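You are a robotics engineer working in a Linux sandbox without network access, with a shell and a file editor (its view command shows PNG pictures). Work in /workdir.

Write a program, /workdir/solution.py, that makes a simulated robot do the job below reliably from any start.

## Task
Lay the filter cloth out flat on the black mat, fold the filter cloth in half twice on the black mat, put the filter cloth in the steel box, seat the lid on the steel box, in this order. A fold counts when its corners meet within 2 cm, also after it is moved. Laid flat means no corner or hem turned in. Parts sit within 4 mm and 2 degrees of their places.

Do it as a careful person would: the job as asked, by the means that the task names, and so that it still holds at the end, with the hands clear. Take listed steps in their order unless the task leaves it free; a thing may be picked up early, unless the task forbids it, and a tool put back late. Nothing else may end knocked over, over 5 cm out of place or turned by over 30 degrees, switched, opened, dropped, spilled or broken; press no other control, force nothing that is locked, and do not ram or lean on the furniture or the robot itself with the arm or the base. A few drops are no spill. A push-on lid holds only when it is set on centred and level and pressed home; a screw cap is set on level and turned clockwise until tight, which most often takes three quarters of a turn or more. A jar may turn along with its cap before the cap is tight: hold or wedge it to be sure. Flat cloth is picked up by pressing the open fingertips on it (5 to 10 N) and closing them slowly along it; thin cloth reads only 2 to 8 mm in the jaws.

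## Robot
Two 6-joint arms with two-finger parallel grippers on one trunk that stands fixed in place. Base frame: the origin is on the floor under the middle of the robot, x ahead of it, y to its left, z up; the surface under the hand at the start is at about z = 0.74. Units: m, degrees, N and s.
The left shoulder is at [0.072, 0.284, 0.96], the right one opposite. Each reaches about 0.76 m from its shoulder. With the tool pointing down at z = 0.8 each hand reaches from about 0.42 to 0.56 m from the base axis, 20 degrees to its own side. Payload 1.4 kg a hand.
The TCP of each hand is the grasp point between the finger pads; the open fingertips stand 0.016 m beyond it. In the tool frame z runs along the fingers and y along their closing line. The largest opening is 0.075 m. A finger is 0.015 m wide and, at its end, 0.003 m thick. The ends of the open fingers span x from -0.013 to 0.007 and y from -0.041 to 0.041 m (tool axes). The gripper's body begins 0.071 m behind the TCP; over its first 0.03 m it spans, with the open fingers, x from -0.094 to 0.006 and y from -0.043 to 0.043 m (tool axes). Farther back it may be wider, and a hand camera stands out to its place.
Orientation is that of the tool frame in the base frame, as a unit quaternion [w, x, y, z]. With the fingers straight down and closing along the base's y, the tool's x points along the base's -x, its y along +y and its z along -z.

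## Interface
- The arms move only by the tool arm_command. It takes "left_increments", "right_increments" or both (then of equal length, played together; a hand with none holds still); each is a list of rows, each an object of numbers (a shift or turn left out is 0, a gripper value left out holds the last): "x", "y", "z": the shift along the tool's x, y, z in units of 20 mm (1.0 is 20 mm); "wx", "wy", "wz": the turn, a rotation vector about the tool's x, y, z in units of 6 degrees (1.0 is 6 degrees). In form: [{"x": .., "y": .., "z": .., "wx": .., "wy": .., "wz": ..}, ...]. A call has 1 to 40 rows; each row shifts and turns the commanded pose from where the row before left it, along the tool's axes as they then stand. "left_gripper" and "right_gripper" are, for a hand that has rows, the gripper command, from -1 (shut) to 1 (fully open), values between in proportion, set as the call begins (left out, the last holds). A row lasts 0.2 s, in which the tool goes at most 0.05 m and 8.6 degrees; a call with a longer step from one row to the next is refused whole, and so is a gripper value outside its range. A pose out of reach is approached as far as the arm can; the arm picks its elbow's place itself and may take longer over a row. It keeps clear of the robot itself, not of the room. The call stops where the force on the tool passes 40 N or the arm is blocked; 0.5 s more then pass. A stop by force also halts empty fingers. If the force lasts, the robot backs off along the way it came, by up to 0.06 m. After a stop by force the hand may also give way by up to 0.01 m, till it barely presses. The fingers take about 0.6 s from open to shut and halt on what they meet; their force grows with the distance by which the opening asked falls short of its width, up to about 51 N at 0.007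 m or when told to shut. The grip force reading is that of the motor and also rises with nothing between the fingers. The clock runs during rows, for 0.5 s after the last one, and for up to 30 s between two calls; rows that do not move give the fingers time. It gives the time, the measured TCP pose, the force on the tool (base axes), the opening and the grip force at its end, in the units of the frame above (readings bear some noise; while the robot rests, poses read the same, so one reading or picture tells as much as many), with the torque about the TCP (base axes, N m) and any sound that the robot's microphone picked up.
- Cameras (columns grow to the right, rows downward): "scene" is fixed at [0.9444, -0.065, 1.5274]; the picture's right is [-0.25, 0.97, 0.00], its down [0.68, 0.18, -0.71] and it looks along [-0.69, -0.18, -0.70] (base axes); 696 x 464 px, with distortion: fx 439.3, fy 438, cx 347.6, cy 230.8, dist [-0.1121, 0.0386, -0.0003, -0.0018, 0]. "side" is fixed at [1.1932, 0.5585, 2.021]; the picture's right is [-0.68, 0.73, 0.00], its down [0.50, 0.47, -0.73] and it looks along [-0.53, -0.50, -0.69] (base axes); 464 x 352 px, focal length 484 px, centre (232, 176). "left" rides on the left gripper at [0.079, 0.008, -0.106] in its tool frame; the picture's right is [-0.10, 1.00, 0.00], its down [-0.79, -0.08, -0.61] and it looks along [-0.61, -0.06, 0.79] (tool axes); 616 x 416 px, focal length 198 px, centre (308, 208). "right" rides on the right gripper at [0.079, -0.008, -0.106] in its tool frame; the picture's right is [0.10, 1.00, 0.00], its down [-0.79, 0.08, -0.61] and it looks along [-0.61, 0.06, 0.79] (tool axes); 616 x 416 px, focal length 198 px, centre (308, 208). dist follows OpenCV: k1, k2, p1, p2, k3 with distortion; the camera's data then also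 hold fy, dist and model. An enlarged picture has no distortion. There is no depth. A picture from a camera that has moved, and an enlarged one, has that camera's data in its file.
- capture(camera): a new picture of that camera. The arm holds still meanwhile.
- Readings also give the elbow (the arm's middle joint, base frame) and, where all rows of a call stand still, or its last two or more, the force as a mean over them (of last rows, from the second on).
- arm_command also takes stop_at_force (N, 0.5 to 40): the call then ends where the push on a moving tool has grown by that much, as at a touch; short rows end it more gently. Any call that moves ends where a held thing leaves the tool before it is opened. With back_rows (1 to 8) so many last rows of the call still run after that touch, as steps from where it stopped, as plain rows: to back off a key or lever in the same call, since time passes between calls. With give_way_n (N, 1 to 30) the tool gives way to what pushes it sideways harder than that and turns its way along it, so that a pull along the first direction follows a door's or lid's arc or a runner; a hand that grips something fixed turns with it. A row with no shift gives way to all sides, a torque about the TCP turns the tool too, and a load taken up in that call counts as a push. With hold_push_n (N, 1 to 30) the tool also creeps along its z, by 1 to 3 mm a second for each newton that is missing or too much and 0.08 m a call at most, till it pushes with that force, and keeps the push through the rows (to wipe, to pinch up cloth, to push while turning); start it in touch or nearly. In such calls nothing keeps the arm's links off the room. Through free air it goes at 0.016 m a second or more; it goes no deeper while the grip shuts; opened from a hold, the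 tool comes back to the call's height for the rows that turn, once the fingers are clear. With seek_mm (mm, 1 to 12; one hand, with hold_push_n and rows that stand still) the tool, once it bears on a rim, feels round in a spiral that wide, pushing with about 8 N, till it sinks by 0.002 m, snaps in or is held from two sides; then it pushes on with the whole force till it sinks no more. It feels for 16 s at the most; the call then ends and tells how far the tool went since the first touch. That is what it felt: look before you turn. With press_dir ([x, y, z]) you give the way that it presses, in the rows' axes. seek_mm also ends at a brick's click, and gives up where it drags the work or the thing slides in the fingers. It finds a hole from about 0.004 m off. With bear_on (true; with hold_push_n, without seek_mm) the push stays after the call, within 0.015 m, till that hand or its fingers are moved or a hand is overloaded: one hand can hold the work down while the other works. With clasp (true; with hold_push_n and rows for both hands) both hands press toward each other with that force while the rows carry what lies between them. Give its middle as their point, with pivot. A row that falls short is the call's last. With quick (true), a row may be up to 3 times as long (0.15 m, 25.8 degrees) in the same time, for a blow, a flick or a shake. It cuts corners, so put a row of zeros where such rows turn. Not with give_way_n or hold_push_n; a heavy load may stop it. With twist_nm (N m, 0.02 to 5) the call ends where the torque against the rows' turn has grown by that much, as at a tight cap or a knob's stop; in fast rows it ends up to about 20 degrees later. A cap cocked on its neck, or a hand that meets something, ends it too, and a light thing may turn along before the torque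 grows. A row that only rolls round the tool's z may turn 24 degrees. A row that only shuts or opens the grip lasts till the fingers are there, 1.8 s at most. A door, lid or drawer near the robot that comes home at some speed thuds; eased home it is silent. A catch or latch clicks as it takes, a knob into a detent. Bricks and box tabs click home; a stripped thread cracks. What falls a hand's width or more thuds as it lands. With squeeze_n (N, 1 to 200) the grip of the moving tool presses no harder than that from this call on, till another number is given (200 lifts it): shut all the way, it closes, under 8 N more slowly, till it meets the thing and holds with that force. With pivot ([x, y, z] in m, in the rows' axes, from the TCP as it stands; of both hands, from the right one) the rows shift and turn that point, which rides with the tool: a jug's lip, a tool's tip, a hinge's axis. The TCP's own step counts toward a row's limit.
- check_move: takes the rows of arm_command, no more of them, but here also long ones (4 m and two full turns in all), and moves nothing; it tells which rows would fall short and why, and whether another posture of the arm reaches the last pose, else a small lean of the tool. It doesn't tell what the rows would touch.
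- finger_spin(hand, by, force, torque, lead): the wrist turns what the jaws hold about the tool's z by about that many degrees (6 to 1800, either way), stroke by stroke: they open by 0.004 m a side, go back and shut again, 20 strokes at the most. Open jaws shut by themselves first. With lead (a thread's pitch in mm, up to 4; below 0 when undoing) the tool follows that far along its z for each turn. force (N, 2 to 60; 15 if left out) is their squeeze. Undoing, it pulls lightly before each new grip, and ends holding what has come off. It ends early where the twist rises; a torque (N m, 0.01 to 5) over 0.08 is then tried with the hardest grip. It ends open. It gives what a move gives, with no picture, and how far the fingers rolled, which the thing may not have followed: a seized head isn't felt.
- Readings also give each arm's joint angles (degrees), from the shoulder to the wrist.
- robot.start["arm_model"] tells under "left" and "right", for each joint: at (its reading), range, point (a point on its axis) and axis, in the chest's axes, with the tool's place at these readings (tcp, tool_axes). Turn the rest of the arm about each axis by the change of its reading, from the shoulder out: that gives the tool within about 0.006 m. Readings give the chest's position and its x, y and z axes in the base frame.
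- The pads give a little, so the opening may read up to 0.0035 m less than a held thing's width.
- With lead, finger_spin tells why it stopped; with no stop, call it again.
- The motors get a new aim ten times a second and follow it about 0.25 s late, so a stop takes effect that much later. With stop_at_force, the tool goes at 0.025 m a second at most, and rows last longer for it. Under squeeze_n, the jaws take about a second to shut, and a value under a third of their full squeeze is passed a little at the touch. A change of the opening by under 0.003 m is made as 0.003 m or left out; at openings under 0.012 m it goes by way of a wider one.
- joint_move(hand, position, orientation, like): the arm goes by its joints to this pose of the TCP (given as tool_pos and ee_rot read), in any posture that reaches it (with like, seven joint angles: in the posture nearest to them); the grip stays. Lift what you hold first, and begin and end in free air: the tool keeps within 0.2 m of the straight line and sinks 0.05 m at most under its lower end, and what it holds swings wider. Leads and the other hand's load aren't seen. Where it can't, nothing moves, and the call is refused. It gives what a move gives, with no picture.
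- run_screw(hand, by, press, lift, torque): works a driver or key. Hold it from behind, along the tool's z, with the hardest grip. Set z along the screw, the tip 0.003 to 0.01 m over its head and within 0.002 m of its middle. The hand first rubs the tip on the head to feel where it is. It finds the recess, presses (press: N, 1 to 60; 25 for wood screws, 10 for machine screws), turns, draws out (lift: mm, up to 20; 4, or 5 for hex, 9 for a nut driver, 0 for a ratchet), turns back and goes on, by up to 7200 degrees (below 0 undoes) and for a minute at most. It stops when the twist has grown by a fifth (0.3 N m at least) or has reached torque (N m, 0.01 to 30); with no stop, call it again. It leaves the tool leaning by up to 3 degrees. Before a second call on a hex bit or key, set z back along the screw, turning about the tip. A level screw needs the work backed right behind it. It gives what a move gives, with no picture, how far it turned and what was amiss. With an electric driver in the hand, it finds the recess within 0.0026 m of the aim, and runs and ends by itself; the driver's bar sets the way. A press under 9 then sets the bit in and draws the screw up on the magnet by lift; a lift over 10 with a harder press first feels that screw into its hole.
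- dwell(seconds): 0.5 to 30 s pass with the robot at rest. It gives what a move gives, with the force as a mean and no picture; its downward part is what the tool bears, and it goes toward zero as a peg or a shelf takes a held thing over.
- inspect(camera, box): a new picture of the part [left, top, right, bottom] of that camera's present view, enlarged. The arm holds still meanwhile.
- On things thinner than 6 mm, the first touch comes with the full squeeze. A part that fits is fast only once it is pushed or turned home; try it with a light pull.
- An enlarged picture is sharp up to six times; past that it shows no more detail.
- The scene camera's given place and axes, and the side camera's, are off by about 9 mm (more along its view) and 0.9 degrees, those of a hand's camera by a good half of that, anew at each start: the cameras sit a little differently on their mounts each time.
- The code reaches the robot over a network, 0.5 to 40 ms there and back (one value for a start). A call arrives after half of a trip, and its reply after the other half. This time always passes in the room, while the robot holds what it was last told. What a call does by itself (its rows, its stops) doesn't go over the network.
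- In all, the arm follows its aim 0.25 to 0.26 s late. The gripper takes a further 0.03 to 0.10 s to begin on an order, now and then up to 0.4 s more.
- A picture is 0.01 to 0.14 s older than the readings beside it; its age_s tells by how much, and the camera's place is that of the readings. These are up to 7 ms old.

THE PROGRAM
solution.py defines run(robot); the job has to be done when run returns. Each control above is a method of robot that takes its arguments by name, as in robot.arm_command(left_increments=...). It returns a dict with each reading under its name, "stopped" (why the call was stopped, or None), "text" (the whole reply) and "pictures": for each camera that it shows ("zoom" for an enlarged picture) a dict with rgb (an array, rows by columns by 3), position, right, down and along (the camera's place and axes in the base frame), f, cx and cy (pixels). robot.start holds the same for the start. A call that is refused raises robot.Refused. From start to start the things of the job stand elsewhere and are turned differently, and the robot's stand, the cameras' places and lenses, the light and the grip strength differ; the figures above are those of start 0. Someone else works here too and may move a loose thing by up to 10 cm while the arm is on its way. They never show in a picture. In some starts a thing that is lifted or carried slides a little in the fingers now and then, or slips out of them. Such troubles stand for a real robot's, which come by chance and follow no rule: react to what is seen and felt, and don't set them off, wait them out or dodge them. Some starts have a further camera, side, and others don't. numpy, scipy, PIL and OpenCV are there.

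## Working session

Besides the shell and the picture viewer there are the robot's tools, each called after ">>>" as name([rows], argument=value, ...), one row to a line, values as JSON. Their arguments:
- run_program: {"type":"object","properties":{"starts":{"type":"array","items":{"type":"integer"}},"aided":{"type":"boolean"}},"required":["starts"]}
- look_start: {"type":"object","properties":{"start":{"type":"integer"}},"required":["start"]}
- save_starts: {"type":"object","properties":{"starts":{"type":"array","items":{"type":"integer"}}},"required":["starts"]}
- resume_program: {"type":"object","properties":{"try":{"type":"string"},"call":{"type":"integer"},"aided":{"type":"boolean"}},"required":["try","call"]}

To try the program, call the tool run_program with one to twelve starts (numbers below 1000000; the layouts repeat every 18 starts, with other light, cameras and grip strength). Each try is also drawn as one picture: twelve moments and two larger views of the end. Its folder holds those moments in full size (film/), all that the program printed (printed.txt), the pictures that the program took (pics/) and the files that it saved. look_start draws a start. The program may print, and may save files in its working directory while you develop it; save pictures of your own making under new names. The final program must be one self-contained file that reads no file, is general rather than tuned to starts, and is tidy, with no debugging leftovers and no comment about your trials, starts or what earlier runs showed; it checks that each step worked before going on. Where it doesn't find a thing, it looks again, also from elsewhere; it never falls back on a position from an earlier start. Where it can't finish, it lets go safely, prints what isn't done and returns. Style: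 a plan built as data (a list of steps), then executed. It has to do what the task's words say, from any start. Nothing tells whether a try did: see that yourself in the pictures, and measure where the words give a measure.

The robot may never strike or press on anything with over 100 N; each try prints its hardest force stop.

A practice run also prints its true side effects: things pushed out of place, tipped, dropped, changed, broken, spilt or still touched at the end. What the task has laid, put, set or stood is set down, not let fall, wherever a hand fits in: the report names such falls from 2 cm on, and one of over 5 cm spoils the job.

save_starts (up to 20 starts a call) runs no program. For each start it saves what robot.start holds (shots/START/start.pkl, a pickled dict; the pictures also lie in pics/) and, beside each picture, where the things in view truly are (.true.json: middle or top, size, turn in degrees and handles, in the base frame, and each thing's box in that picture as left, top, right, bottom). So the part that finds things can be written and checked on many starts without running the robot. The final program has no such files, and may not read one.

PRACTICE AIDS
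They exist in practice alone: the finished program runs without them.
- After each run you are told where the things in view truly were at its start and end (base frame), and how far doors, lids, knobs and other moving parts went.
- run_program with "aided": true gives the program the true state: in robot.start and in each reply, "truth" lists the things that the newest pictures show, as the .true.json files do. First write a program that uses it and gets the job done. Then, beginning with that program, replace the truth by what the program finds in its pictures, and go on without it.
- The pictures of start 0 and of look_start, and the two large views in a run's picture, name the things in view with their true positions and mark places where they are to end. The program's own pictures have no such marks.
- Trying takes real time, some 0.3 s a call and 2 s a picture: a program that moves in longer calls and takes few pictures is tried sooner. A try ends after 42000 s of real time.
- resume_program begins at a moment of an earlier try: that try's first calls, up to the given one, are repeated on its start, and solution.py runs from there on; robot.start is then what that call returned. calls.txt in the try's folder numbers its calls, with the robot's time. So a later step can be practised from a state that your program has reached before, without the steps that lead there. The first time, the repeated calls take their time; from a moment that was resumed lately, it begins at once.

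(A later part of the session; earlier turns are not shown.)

View /workdir/dev/t.png

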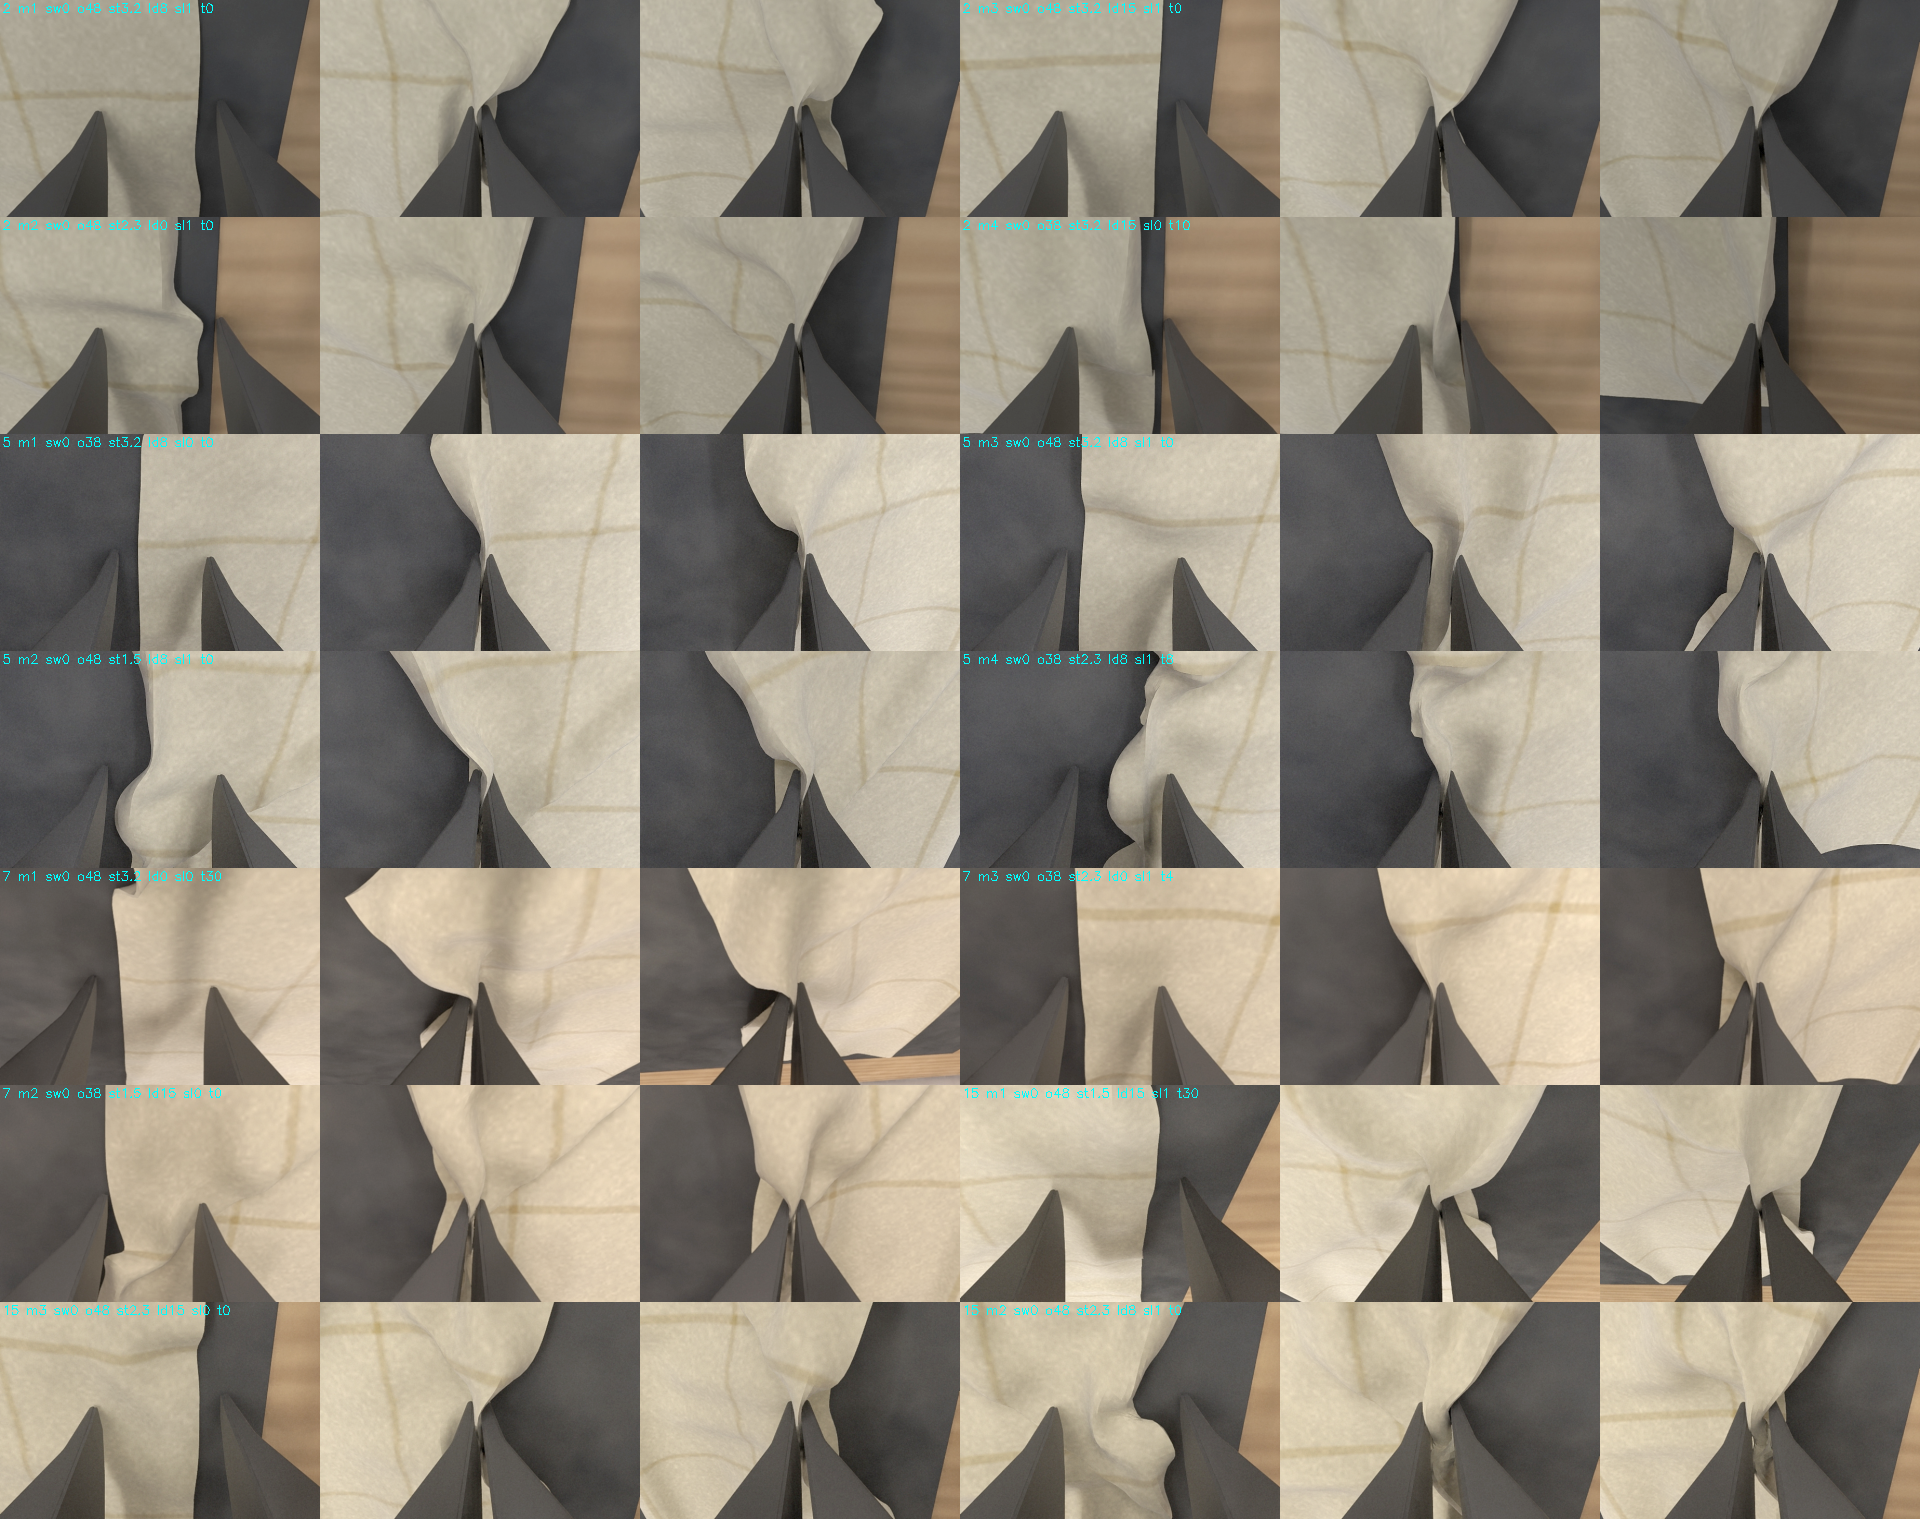

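```bash
cd /workdir && ls && ls src dev runs | head -150 && wc -l src/*
```

```text
dev
pics
runs
shots
solution.py
src
start0
dev:
an1.py
an10.py
an11.py
an12.py
an13.py
an14.py
an15.py
an16.py
an17.py
an18.py
an19.py
an2.py
an20.py
an21.py
an22.py
an23.py
an24.py
an25.py
an26.py
an27.py
an28.py
an29.py
an3.py
an30.py
an31.py
an32.py
an33.py
an34.py
an35.py
an36.py
an37.py
an38.py
an4.py
an40.py
an41.py
an42.py
an43.py
an44.py
an45.py
an46.py
an47.py
an48.py
an49.py
an5.py
an50.py
an51.py
an52.py
an53.py
an6.py
an7.py
an8.py
an9.py
base0.py
build.py
caldata.pkl
calls.py
calres.pkl
cond.py
dry.py
dry15.py
dry16.py
dry18.py
ed.py
fake.py
harness.py
k1.py
k2.py
k3.py
k4.py
k5.py
k6.py
k7.py
kin.py
last.sh
lay.py
limits.pkl
load.py
m_scene0.png
m_scene1.png
m_scene2.png
mean_left.png
mean_right.png
mont.py
p1.py
p2.py
p3.py
pl.py
pl2.py
pn.py
q1.py
q2.py
q3.py
q4.py
q5.py
q6.py
sh.py
sh2.py
solution_x17.py
src_026
src_corner_folds
src_hang_f2
t.png
t1.png
t2.png
tile.py
tk.py
tk2.py
vis0.py
x1.py
x10.py
x11.py
x12.py
x13.py
x14.py
x15.py
x16.py
x17.py
x18.py
x2.py
x3.py
x4.py
x5.py
x6.py
x7.py
x8.py
x9.py
xc.py
xl.py
xp.py
xs.py

runs:
002_start3
003_start14
003_start3
003_start7
004_start3
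004_start5
005_start15
005_start16
005_start2
005_start5
005_start6
005_start8
006_start1
006_start10
006_start17
006_start3
006_start5
   146 src/a_geometry.py
   173 src/b_pictures.py
   167 src/c_survey.py
   374 src/d_motion.py
    53 src/e_setup.py
   155 src/f_cloth_vision.py
   167 src/f_steel_vision.py
   268 src/g_cloth_hands.py
   320 src/h_cloth_steps.py
    40 src/i_box.py
   199 src/j_lid.py
    96 src/y_job.py
    11 src/z_run.py
  2169 total
```

```bash
cd /workdir && cat src/a_geometry.py src/b_pictures.py src/c_survey.py
```

```text
"""Spread a filter cloth on the mat, fold it twice, box it and seat the lid.

Lengths are in metres and angles in radians. Places are held in the mat frame:
the origin is on the floor under the mat's middle, x points to the wall, y to the left.
"""
import re
from collections import Counter, namedtuple
from contextlib import suppress
from functools import cached_property
from itertools import permutations

import cv2
import numpy as np
from scipy.interpolate import interp1d
from scipy.ndimage import gaussian_filter1d, map_coordinates, minimum_filter1d
from scipy.optimize import least_squares
from scipy.spatial.transform import Rotation

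rad = np.radians
norm = np.linalg.norm

MAT_Z = 0.742
MAT_HALF = np.array([0.215, 0.200])
TABLE_SIDES = np.array([0.364, 0.455, 0.245, 0.465])
SIDE_NORMALS = np.array([[1., 0, 0], [0, 1, 0], [-1, 0, 0], [0, -1, 0]])
UP = np.array([0., 0, 1])


class Failed(Exception):
    """A step cannot be finished."""


# ---------------------------------------------------------------- geometry

def turn(vector):
    return cv2.Rodrigues(np.asarray(vector, float))[0]


def turn_vector(matrix):
    return Rotation.from_matrix(matrix).as_rotvec()


def about_z(angle):
    return turn([0, 0, angle])


def unit(vector):
    vector = np.asarray(vector, float)
    return vector / np.maximum(norm(vector, axis=-1, keepdims=True), 1e-12)


def heading(vector):
    return np.arctan2(vector[1], vector[0])


def direction(angle):
    return np.array([np.cos(angle), np.sin(angle)])


def left_of(vector):
    return np.stack([-vector[..., 1], vector[..., 0]], -1)


def wrap(angle, period=2 * np.pi):
    return (angle + period / 2) % period - period / 2


def at(xy, height=0.0):
    """The point at this height over the mat's surface."""
    return np.array([xy[0], xy[1], MAT_Z + height])


class Square:
    """A square block: its middle, the heading of one side, half its side, and the height and slope of its top."""

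    def __init__(self, middle, yaw, half, height=0.0, slope=(0.0, 0.0)):
        self.middle, self.yaw, self.half, self.height = np.array(middle[:2]), wrap(yaw, np.pi / 2), half, height
        self.slope = np.array(slope)

    def top(self, xy):
        """The points of its top's plane over these places."""
        return np.concatenate([xy, MAT_Z + self.height + (xy - self.middle) @ self.slope[:, None]], -1)

    def local(self, points):
        return (np.asarray(points)[..., :2] - self.middle) @ about_z(self.yaw)[:2, :2]

    def corners(self):
        return self.middle + self.half * np.array([[1, 1], [-1, 1], [-1, -1], [1, -1]]) @ about_z(-self.yaw)[:2, :2]

    def outside(self, points):
        """How far the points lie outside the square, seen from above; negative inside."""
        beyond = np.abs(self.local(points)) - self.half
        return norm(np.maximum(beyond, 0), axis=-1) + np.minimum(beyond.max(-1), 0)

    def gaps(self, balls):
        """How far each ball (x, y, z, radius) is from the walls."""
        return np.hypot(self.outside(balls), np.maximum(balls[:, 2] - MAT_Z - self.height, 0)) - balls[:, 3]


# ---------------------------------------------------------------- arm kinematics

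SHOULDER_OFFSET, UPPER_ARM, FOREARM, FOREARM_BEND, WRIST_LINK = 0.02, 0.264, 0.25224, rad(13.76), 0.074
WRIST_TO_TCP = np.array([0.044, 0, 0.1663])
TCP_TO_TIP = np.array([-0.001, 0, 0.0185])
FINGERS_DOWN = np.diag([-1., 1, -1])
JOINT_LOW = rad([-140, -80, 26, -84, -80, -113])
JOINT_HIGH = rad([140, 112, 168, 84, 80, 113])


def chain(q):
    """Elbow, wrist pitch joint, wrist centre, TCP and tool axes, from the arm's foot."""
    swing = about_z(q[0])
    elbow = np.array([SHOULDER_OFFSET + UPPER_ARM * np.sin(q[1]), 0, UPPER_ARM * np.cos(q[1])])
    slope = q[1] + q[2] - FOREARM_BEND
    joint = elbow + FOREARM * np.array([np.sin(slope), 0, np.cos(slope)])
    pitch = swing @ turn([0, q[1] + q[2] + q[3] - np.pi, 0])
    axes = pitch @ turn([q[4], 0, 0]) @ about_z(q[5]) @ FINGERS_DOWN
    wrist = swing @ joint - WRIST_LINK * pitch[:, 2]
    return swing @ elbow, swing @ joint, wrist, wrist + axes @ WRIST_TO_TCP, axes


def solve_chain(tcp, axes):
    """Joint angles for a TCP pose; the elbow angle goes negative where it is too far."""
    wrist = tcp - axes @ WRIST_TO_TCP
    swing = heading(wrist)
    local = about_z(-swing) @ axes @ FINGERS_DOWN
    pitch = np.arctan2(local[0, 2], local[2, 2])
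    side = -np.arcsin(np.clip(local[1, 2], -1, 1))
    roll = np.arctan2(local[1, 0], local[1, 1])
    out = np.hypot(*wrist[:2]) + WRIST_LINK * np.sin(pitch) - SHOULDER_OFFSET
    high = wrist[2] + WRIST_LINK * np.cos(pitch)
    cosine = (out ** 2 + high ** 2 - UPPER_ARM ** 2 - FOREARM ** 2) / (2 * UPPER_ARM * FOREARM)
    bend = np.arccos(np.clip(cosine, -1, 1))
    lift = np.arctan2(out, high) - np.arctan2(FOREARM * np.sin(bend), UPPER_ARM + FOREARM * np.cos(bend))
    elbow = bend + FOREARM_BEND - max(cosine - 1, 0)
    return np.array([swing, lift, elbow, pitch + np.pi - lift - elbow, side, roll])


def stiction(q):
    """How far each joint trails its aim; the shoulder's friction grows with its load."""
    return rad([0.44, max(0.85 + 0.9 * np.sin(q[1]), 0.6), 1.1, 1.25, 1.05, 0.95])


def joint_room(q):
    """The smallest distance of any joint from the end of its working range."""
    return min((q - JOINT_LOW).min(), (JOINT_HIGH - q).min())


# ---------------------------------------------------------------- pictures

WOOD_TINT = np.array([0.225, 0.33])
CLOTH_TINT = np.array([0.06, 0.18])
GRIPPER_TINT = np.array([0.035, 0.035])
GRIPPER_OUTLINE = np.array([[-0.36, -0.22], [-0.86, 0.40], [-0.62, 0.85], [-0.45, 1.1], [0.45, 1.1],
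                            [0.62, 0.85], [0.86, 0.40], [0.36, -0.22]])


class View:
    """One picture with its lens and its camera's pose in the mat frame."""

    def __init__(self, camera, data):
        self.camera, self.rgb = camera, data['rgb']
        self.focal = np.array([data['f'], data.get('fy', data['f'])])
        self.centre = np.array([data['cx'], data['cy']])
        self.lens = np.array(data.get('dist', np.zeros(5)), float)
        self.read_place = np.array(data['position'], float)
        self.read_axes = Rotation.from_matrix(np.column_stack([data['right'], data['down'], data['along']])).as_matrix()
        self.place, self.axes = self.read_place, self.read_axes
        self.white = np.zeros(2)
        self.q, self.hidden = None, np.zeros(self.rgb.shape[:2], bool)
        self.logs = np.log(cv2.GaussianBlur(self.rgb.astype(np.float32), (0, 0), 0.8) + 4)

    def project(self, points, pose=None):
        place, axes = pose or (self.place, self.axes)
        local = (np.asarray(points, float) - place) @ axes
        flat = local[..., :2] / np.maximum(local[..., 2:], 1e-3)
        if self.lens.any():
            k1, k2, p1, p2, k3 = self.lens
            x, y = flat[..., 0], flat[..., 1]
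            r2 = np.minimum(x * x + y * y, 2.0)
            gain = 1 + k1 * r2 + k2 * r2 ** 2 + k3 * r2 ** 3
            flat = np.stack([x * gain + 2 * p1 * x * y + p2 * (r2 + 2 * x * x),
                             y * gain + p1 * (r2 + 2 * y * y) + 2 * p2 * x * y], -1)
        return flat * self.focal + self.centre

    def rays(self, pixels):
        pixels = np.asarray(pixels, float)
        flat = (pixels - self.centre) / self.focal
        if self.lens.any():
            flat = cv2.undistortPoints(flat.reshape(-1, 1, 2), np.eye(3), self.lens).reshape(flat.shape)
        return unit(np.concatenate([flat, np.ones_like(flat[..., :1])], -1) @ self.axes.T)

    def on_plane(self, pixels, z=MAT_Z):
        rays = self.rays(pixels)
        return self.place + rays * (z - self.place[2]) / np.minimum(rays[..., 2:], -1e-3)

    def inside(self, pixels, margin=1):
        height, width = self.rgb.shape[:2]
        return ((pixels > margin) & (pixels < np.array([width, height]) - margin)).all(-1)

    def sample(self, image, pixels):
        return map_coordinates(image, [pixels[..., 1] - 0.5, pixels[..., 0] - 0.5], order=1, mode='nearest')

    def tint(self):
        """Log colour ratios red/green and green/blue, free of the camera's colour cast."""
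        return self.logs[..., :2] - self.logs[..., 1:] - self.white.astype(np.float32)

    def wood(self):
        tint = self.tint()
        return (tint[..., 0] > 0.145) & (tint[..., 1] > 0.22) & (tint[..., 0] < 0.36) & (tint[..., 1] < 0.5)

    def grey(self):
        return (np.abs(self.tint() - 0.015) < 0.085).all(-1)

    def clear_of_gripper(self):
        """False where a hand camera may see its own gripper."""
        mask = np.ones(self.rgb.shape[:2], np.uint8)
        if self.q is not None:
            cv2.fillPoly(mask, [np.int32(GRIPPER_OUTLINE * self.focal + self.centre)], 0)
        return mask > 0


class Grid:
    """A raster on a level plane; rows run along x and columns along y."""

    def __init__(self, low, high, step):
        self.low, self.step = np.array(low, float), step
        self.xy = np.stack(np.meshgrid(*[np.arange(a, b, step) for a, b in zip(low, high)], indexing='ij'), -1)

    def cell(self, xy):
        return (np.asarray(xy)[..., :2] - self.low) / self.step

    def place(self, cell):
        return self.low + np.asarray(cell) * self.step

    def draw(self, view, image, z=MAT_Z, outside=0.0):
        """The image as it would look from straight above, were all of it at height z."""
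        points = np.concatenate([self.xy, np.full_like(self.xy[..., :1], z)], -1)
        pixels = (view.project(points) - 0.5).astype(np.float32)
        return cv2.remap(image.astype(np.float32), pixels[..., 0], pixels[..., 1], cv2.INTER_LINEAR,
                         borderValue=(outside,) * 3)

    def read(self, image, xy):
        cell = self.cell(xy)
        return map_coordinates(image.astype(np.float32), [cell[..., 0], cell[..., 1]], order=1, mode='nearest')


def find_mat(view):
    """The mat's middle and turn in the base frame, and the camera's colour cast."""
    grid = Grid((-0.5, -1.2), (1.4, 1.0), 0.01)
    tints = grid.draw(view, view.tint(), outside=-9)[45:135, 50:180].reshape(-1, 2)
    counts, a, b = np.histogram2d(*tints.T, bins=30, range=[[0.05, 0.45], [0.15, 0.55]])
    i, j = np.unravel_index(cv2.GaussianBlur(counts, (0, 0), 1).argmax(), counts.shape)
    view.white = view.white + np.array([a[i:i + 2].mean(), b[j:j + 2].mean()]) - WOOD_TINT
    wood = view.wood()
    dark = view.grey() & (view.logs[..., 1] < np.median(view.logs[..., 1][wood]) - 0.4)
    wood, dark = grid.draw(view, wood), grid.draw(view, dark)
    best = (-np.inf,)
    for angle in rad(np.arange(-80, 81, 2.5)):
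        xy = Grid((-0.62, -0.62), (0.625, 0.625), 0.01).xy @ about_z(angle)[:2, :2]
        beyond = (xy @ SIDE_NORMALS[:, :2].T - TABLE_SIDES).max(-1)
        mat = (np.abs(xy) < MAT_HALF).all(-1)
        wood_shape = ((beyond < 0) & ~mat) * 1.0 - 2.0 * mat - 1.0 * ((beyond > 0.02) & (beyond < 0.08))
        score = (cv2.matchTemplate(wood, np.float32(wood_shape), cv2.TM_CCORR)
                 + cv2.matchTemplate(dark, np.float32(mat), cv2.TM_CCORR))
        cell = np.unravel_index(score.argmax(), score.shape)
        if score[cell] > best[0]:
            best = (score[cell], grid.place(np.array(cell) + 62), angle)
    if best[0] < 2000:
        return None
    return best[1], best[2]


def measure_white(view):
    """Set the view's colour cast from what it shows of the mat and the table; False if too little."""
    xy = Grid((-0.24, -0.45), (0.35, 0.45), 0.01).xy.reshape(-1, 2)
    pixels = view.project(np.c_[xy, np.full(len(xy), MAT_Z)])
    seen = view.inside(pixels)
    xy, (columns, rows) = xy[seen], pixels[seen].astype(int).T
    tint, clear = view.tint()[rows, columns], view.clear_of_gripper()[rows, columns]
    on_mat = (np.abs(xy) < MAT_HALF - 0.02).all(1) & view.grey()[rows, columns] & clear
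    on_wood = (np.abs(xy) > MAT_HALF + 0.02).any(1) & view.wood()[rows, columns]
    casts = np.vstack([tint[on_mat], tint[on_wood] - WOOD_TINT])
    if len(casts) < 150:
        return False
    view.white = view.white + np.median(casts, 0)
    return True


def find_sides(view, reach, table):
    """Points on the sides of the mat (0-3) and the table (4-7), each with its pixel and normal."""
    redness = np.exp(view.logs[..., 0] - view.white[0]) - np.exp(view.logs[..., 2] + view.white[1])
    wood, grey = view.wood().astype(np.float32), view.grey().astype(np.float32)
    clear = view.clear_of_gripper().astype(np.float32)
    steps = np.arange(-reach - 4, reach + 4.1, 0.5)
    found = []
    for side in range(8):
        sides, z = (np.tile(MAT_HALF, 2), MAT_Z) if side < 4 else (table, MAT_Z - 0.002)
        outward, along = SIDE_NORMALS[side % 4], SIDE_NORMALS[(side + 1) % 4]
        if side >= 4 and view.place @ outward > sides[side % 4] - 0.01:
            continue
        spots = np.linspace(0.015 - sides[(side + 3) % 4], sides[(side + 1) % 4] - 0.015, 32)
        points = outward * sides[side % 4] + spots[:, None] * along + z * UP
        pixels = view.project(points)
        normals = left_of(unit(view.project(points + 1e-3 * along) - pixels))
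        to_wood = view.project(points + 1e-3 * outward * (1 if side < 4 else -1)) - pixels
        normals *= np.sign((to_wood * normals).sum(1))[:, None]
        lines = pixels[:, None] + steps[:, None] * normals[:, None]
        value, is_wood, is_grey, usable = (view.sample(image, lines) for image in (redness, wood, grey, clear))
        usable = usable * view.inside(lines)
        fit = is_wood[:, 14:] * is_grey[:, :-14] * usable[:, 14:] * usable[:, :-14]
        rise = (value[:, 8:-6] - value[:, 6:-8]) * (fit > 0.7) / (1 + (steps[7:-7] / reach) ** 2)
        for i in np.flatnonzero((rise.max(1) > 2) & ((points - view.place) @ view.axes[:, 2] > 0.05)):
            k = rise[i].argmax() + 7
            ramp = value[i, k - 5:k + 6]
            if ramp[-1] - ramp[0] > 15:
                offset = steps[k - 5] + 0.5 * (((ramp[-1] - ramp) / (ramp[-1] - ramp[0])).sum() - 0.5)
                found.append(np.r_[side, points[i], pixels[i] + offset * normals[i], normals[i]])
    return np.array(found).reshape(-1, 8)


# ---------------------------------------------------------------- self-calibration

FINGER_ENDS = np.array([[0.005, -0.039, 0.016], [0.005, 0.039, 0.016]])
HANDS = ('left', 'right')


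def robust_fit(residuals, covariance, guess, noise):
    """Most likely parameters under a Gaussian prior round zero and heavy-tailed residuals."""
    prior, x = np.linalg.inv(covariance), guess.copy()
    start = residuals(x)
    slopes = np.array([(residuals(x + 1e-5 * e) - start) / 1e-5 for e in np.eye(len(x))]).T
    for _ in range(8):
        error = residuals(x)
        weight = 1 / (noise ** 2 + (1.4 * error) ** 2)
        information = prior + (slopes.T * weight) @ slopes
        x = x - np.linalg.solve(information, prior @ x + (slopes.T * weight) @ error)
    return x, np.linalg.inv(information)


class Survey:
    """A Kalman estimate of how the stand, the cameras and the joints truly sit, learnt from pictures."""

    def __init__(self, start, mat_middle, mat_turn):
        stand = np.r_[-about_z(-mat_turn)[:2, :2] @ mat_middle, -mat_turn]
        camera = [0.007] * 3 + [rad(0.7)] * 3
        arm = [rad(1.5)] * 6 + [0.002] * 3 + [rad(0.8)] * 3 + [0.004] * 3 + [rad(0.5)] * 3
        parts = [('stand', stand, [0.03, 0.03, rad(3)]), ('table', TABLE_SIDES, [0.008] * 4),
                 ('scene', np.zeros(6), camera), ('side', np.zeros(6), camera),
                 ('left', np.zeros(18), arm), ('right', np.zeros(18), arm)]
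        ends = np.cumsum([len(mean) for _, mean, _ in parts])
        self.part = {name: np.arange(end - len(mean), end) for (name, mean, _), end in zip(parts, ends)}
        self.x = np.concatenate([mean for _, mean, _ in parts])
        self.covariance = np.diag(np.concatenate([spread for _, _, spread in parts]) ** 2)
        self.foot, self.mount, self.white, self.fixed = {}, {}, {}, {}
        chest = np.array(start['chest position'])
        for name in HANDS:
            model, view = start['arm_model'][name], View(name, start['pictures'][name])
            axes = Rotation.from_matrix(np.transpose(model['tool_axes'])).as_matrix()
            self.foot[name] = chest + np.r_[model['point'][0][:2], 0]
            self.mount[name] = (axes.T @ (view.read_place - chest - model['tcp']), axes.T @ view.read_axes)
            body = view.tint()[int(0.92 * len(view.rgb)):, int(view.centre[0]) - 25:int(view.centre[0]) + 25]
            self.white[name] = np.median(body.reshape(-1, 2), 0) - GRIPPER_TINT

    def stand(self, x=None):
        tx, ty, angle = (self.x if x is None else x)[self.part['stand']]
        return np.array([tx, ty, 0]), about_z(angle)

    def foot_pose(self, name, x=None):
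        x = self.x if x is None else x
        shift, swing = self.stand(x)
        own = x[self.part[name]]
        return shift + swing @ (self.foot[name] + own[6:9]), swing @ turn(own[9:12])

    def tool_pose(self, name, q, x=None):
        x = self.x if x is None else x
        foot, lean = self.foot_pose(name, x)
        tcp, axes = chain(q + x[self.part[name]][:6])[3:]
        return foot + lean @ tcp, lean @ axes

    def joints_for(self, name, tcp, axes):
        foot, lean = self.foot_pose(name)
        return solve_chain(lean.T @ (tcp - foot), lean.T @ axes) - self.x[self.part[name]][:6]

    def mount_pose(self, name, x=None):
        own = (self.x if x is None else x)[self.part[name]]
        return self.mount[name][0] + own[12:15], turn(own[15:18]) @ self.mount[name][1]

    def camera_pose(self, view, x):
        if view.q is None:
            shift, swing = self.stand(x)
            own = x[self.part[view.camera]]
            return shift + swing @ (view.read_place + own[:3]), swing @ turn(own[3:]) @ view.read_axes
        tcp, axes = self.tool_pose(view.camera, view.q, x)
        place, camera_axes = self.mount_pose(view.camera, x)
        return tcp + axes @ place, axes @ camera_axes

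    def view(self, camera, data):
        view = View(camera, data)
        view.white = self.white.get(camera, np.zeros(2))
        if camera in HANDS:
            place, camera_axes = self.mount[camera]
            axes = view.read_axes @ camera_axes.T
            view.q = solve_chain(view.read_place - axes @ place - self.foot[camera], axes)
        view.place, view.axes = self.camera_pose(view, self.x)
        return view

    def slopes(self, function, names):
        """How a function of the estimate changes with the named parts of it."""
        slopes = np.zeros((len(function(self.x)), len(self.x)))
        for i in np.concatenate([self.part[name] for name in names]):
            step = np.eye(len(self.x))[i] * 1e-5
            slopes[:, i] = (function(self.x + step) - function(self.x - step)) / 2e-5
        return slopes

    def absorb(self, slopes, before, change, after):
        """Take in that a linear function of the estimate, spread as before, proved to be change, spread as after."""
        gain = self.covariance @ slopes.T @ np.linalg.inv(before)
        self.x = self.x + gain @ change
        self.covariance = self.covariance - gain @ (before - after) @ gain.T

    def register(self, view):
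        """Fit the view's pose to the sides of the mat and the table, and learn from it."""
        place, axes, table = view.place, view.axes, self.x[self.part['table']]

        def deviation(x):
            other_place, other_axes = self.camera_pose(view, x)
            return np.r_[other_place - place, turn_vector(other_axes @ axes.T), x[self.part['table']] - table]

        def pose(change):
            return place + change[:3], turn(change[3:6]) @ axes

        slopes = self.slopes(deviation, ('stand', 'table', view.camera))
        play = [0.0002] * 3 + [rad(0.01)] * 3 if view.q is None else [0.0012] * 3 + [rad(0.2)] * 3
        before = slopes @ self.covariance @ slopes.T + np.diag(np.r_[play, [0.001] * 4] ** 2)
        spread = np.sqrt(before.diagonal())
        widest = np.clip(2.5 * view.focal[0] * (spread[:3].max() / (place[2] - MAT_Z) + spread[3:6].max()), 6, 26)
        change = np.zeros(10)
        for reach in (widest, widest / 2.5, 3):
            view.place, view.axes = pose(change)
            found = find_sides(view, round(reach), table + change[6:])
            if len(found) < 15:
                view.place, view.axes = place, axes
                return False
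            side, found_at = found[:, 0].astype(int), change[6:].copy()

            def residuals(trial):
                moved = ((side >= 4) * (trial[6:] - found_at)[side % 4])[:, None] * SIDE_NORMALS[side % 4]
                return ((view.project(found[:, 1:4] + moved, pose(trial)) - found[:, 4:6]) * found[:, 6:]).sum(1)

            change, after = robust_fit(residuals, before, change, max(reach / 5, 0.8))
        if np.median(np.abs(residuals(change))) > 0.7 or change @ np.linalg.solve(before, change) > 45:
            view.place, view.axes = place, axes
            return False
        self.absorb(slopes, before, change, after)
        view.place, view.axes = pose(change)
        return True

    def register_fingers(self, name, views):
        """Learn where a hand's camera sits from the open fingers, which stay dark in every view."""
        view = views[0]
        bright = np.max([v.logs[..., 1] for v in views], 0)

        def ends(x):
            return view.project(FINGER_ENDS, self.mount_pose(name, x)).ravel()

        seen = []
        for u, v in ends(self.x).reshape(2, 2).astype(int):
            patch = cv2.resize(np.exp(bright[v - 20:v + 40, u - 24:u + 24]), None, fx=4, fy=4,
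                               interpolation=cv2.INTER_CUBIC)
            dark, light = np.percentile(patch[160:], 10), np.median(patch[:80])
            _, labels, stats, _ = cv2.connectedComponentsWithStats(np.uint8(patch < 0.55 * dark + 0.45 * light))
            if light < 1.6 * dark or len(stats) < 2:
                return False
            rows, columns = np.nonzero(labels == 1 + stats[1:, cv2.CC_STAT_AREA].argmax())
            if rows.min() == 0:
                return False
            seen += [u - 24 + (columns[rows < rows.min() + 6].mean() + 0.5) / 4, v - 20 + rows.min() / 4 - 0.5]
        slopes, noise = self.slopes(ends, (name,)), np.eye(4) * 0.8 ** 2
        before = slopes @ self.covariance @ slopes.T
        share = before @ np.linalg.inv(before + noise)
        surprise = seen - ends(self.x)
        if surprise @ np.linalg.solve(before + noise, surprise) > 30:
            return False
        self.absorb(slopes, before, share @ surprise, before - share @ before)
        return True
```

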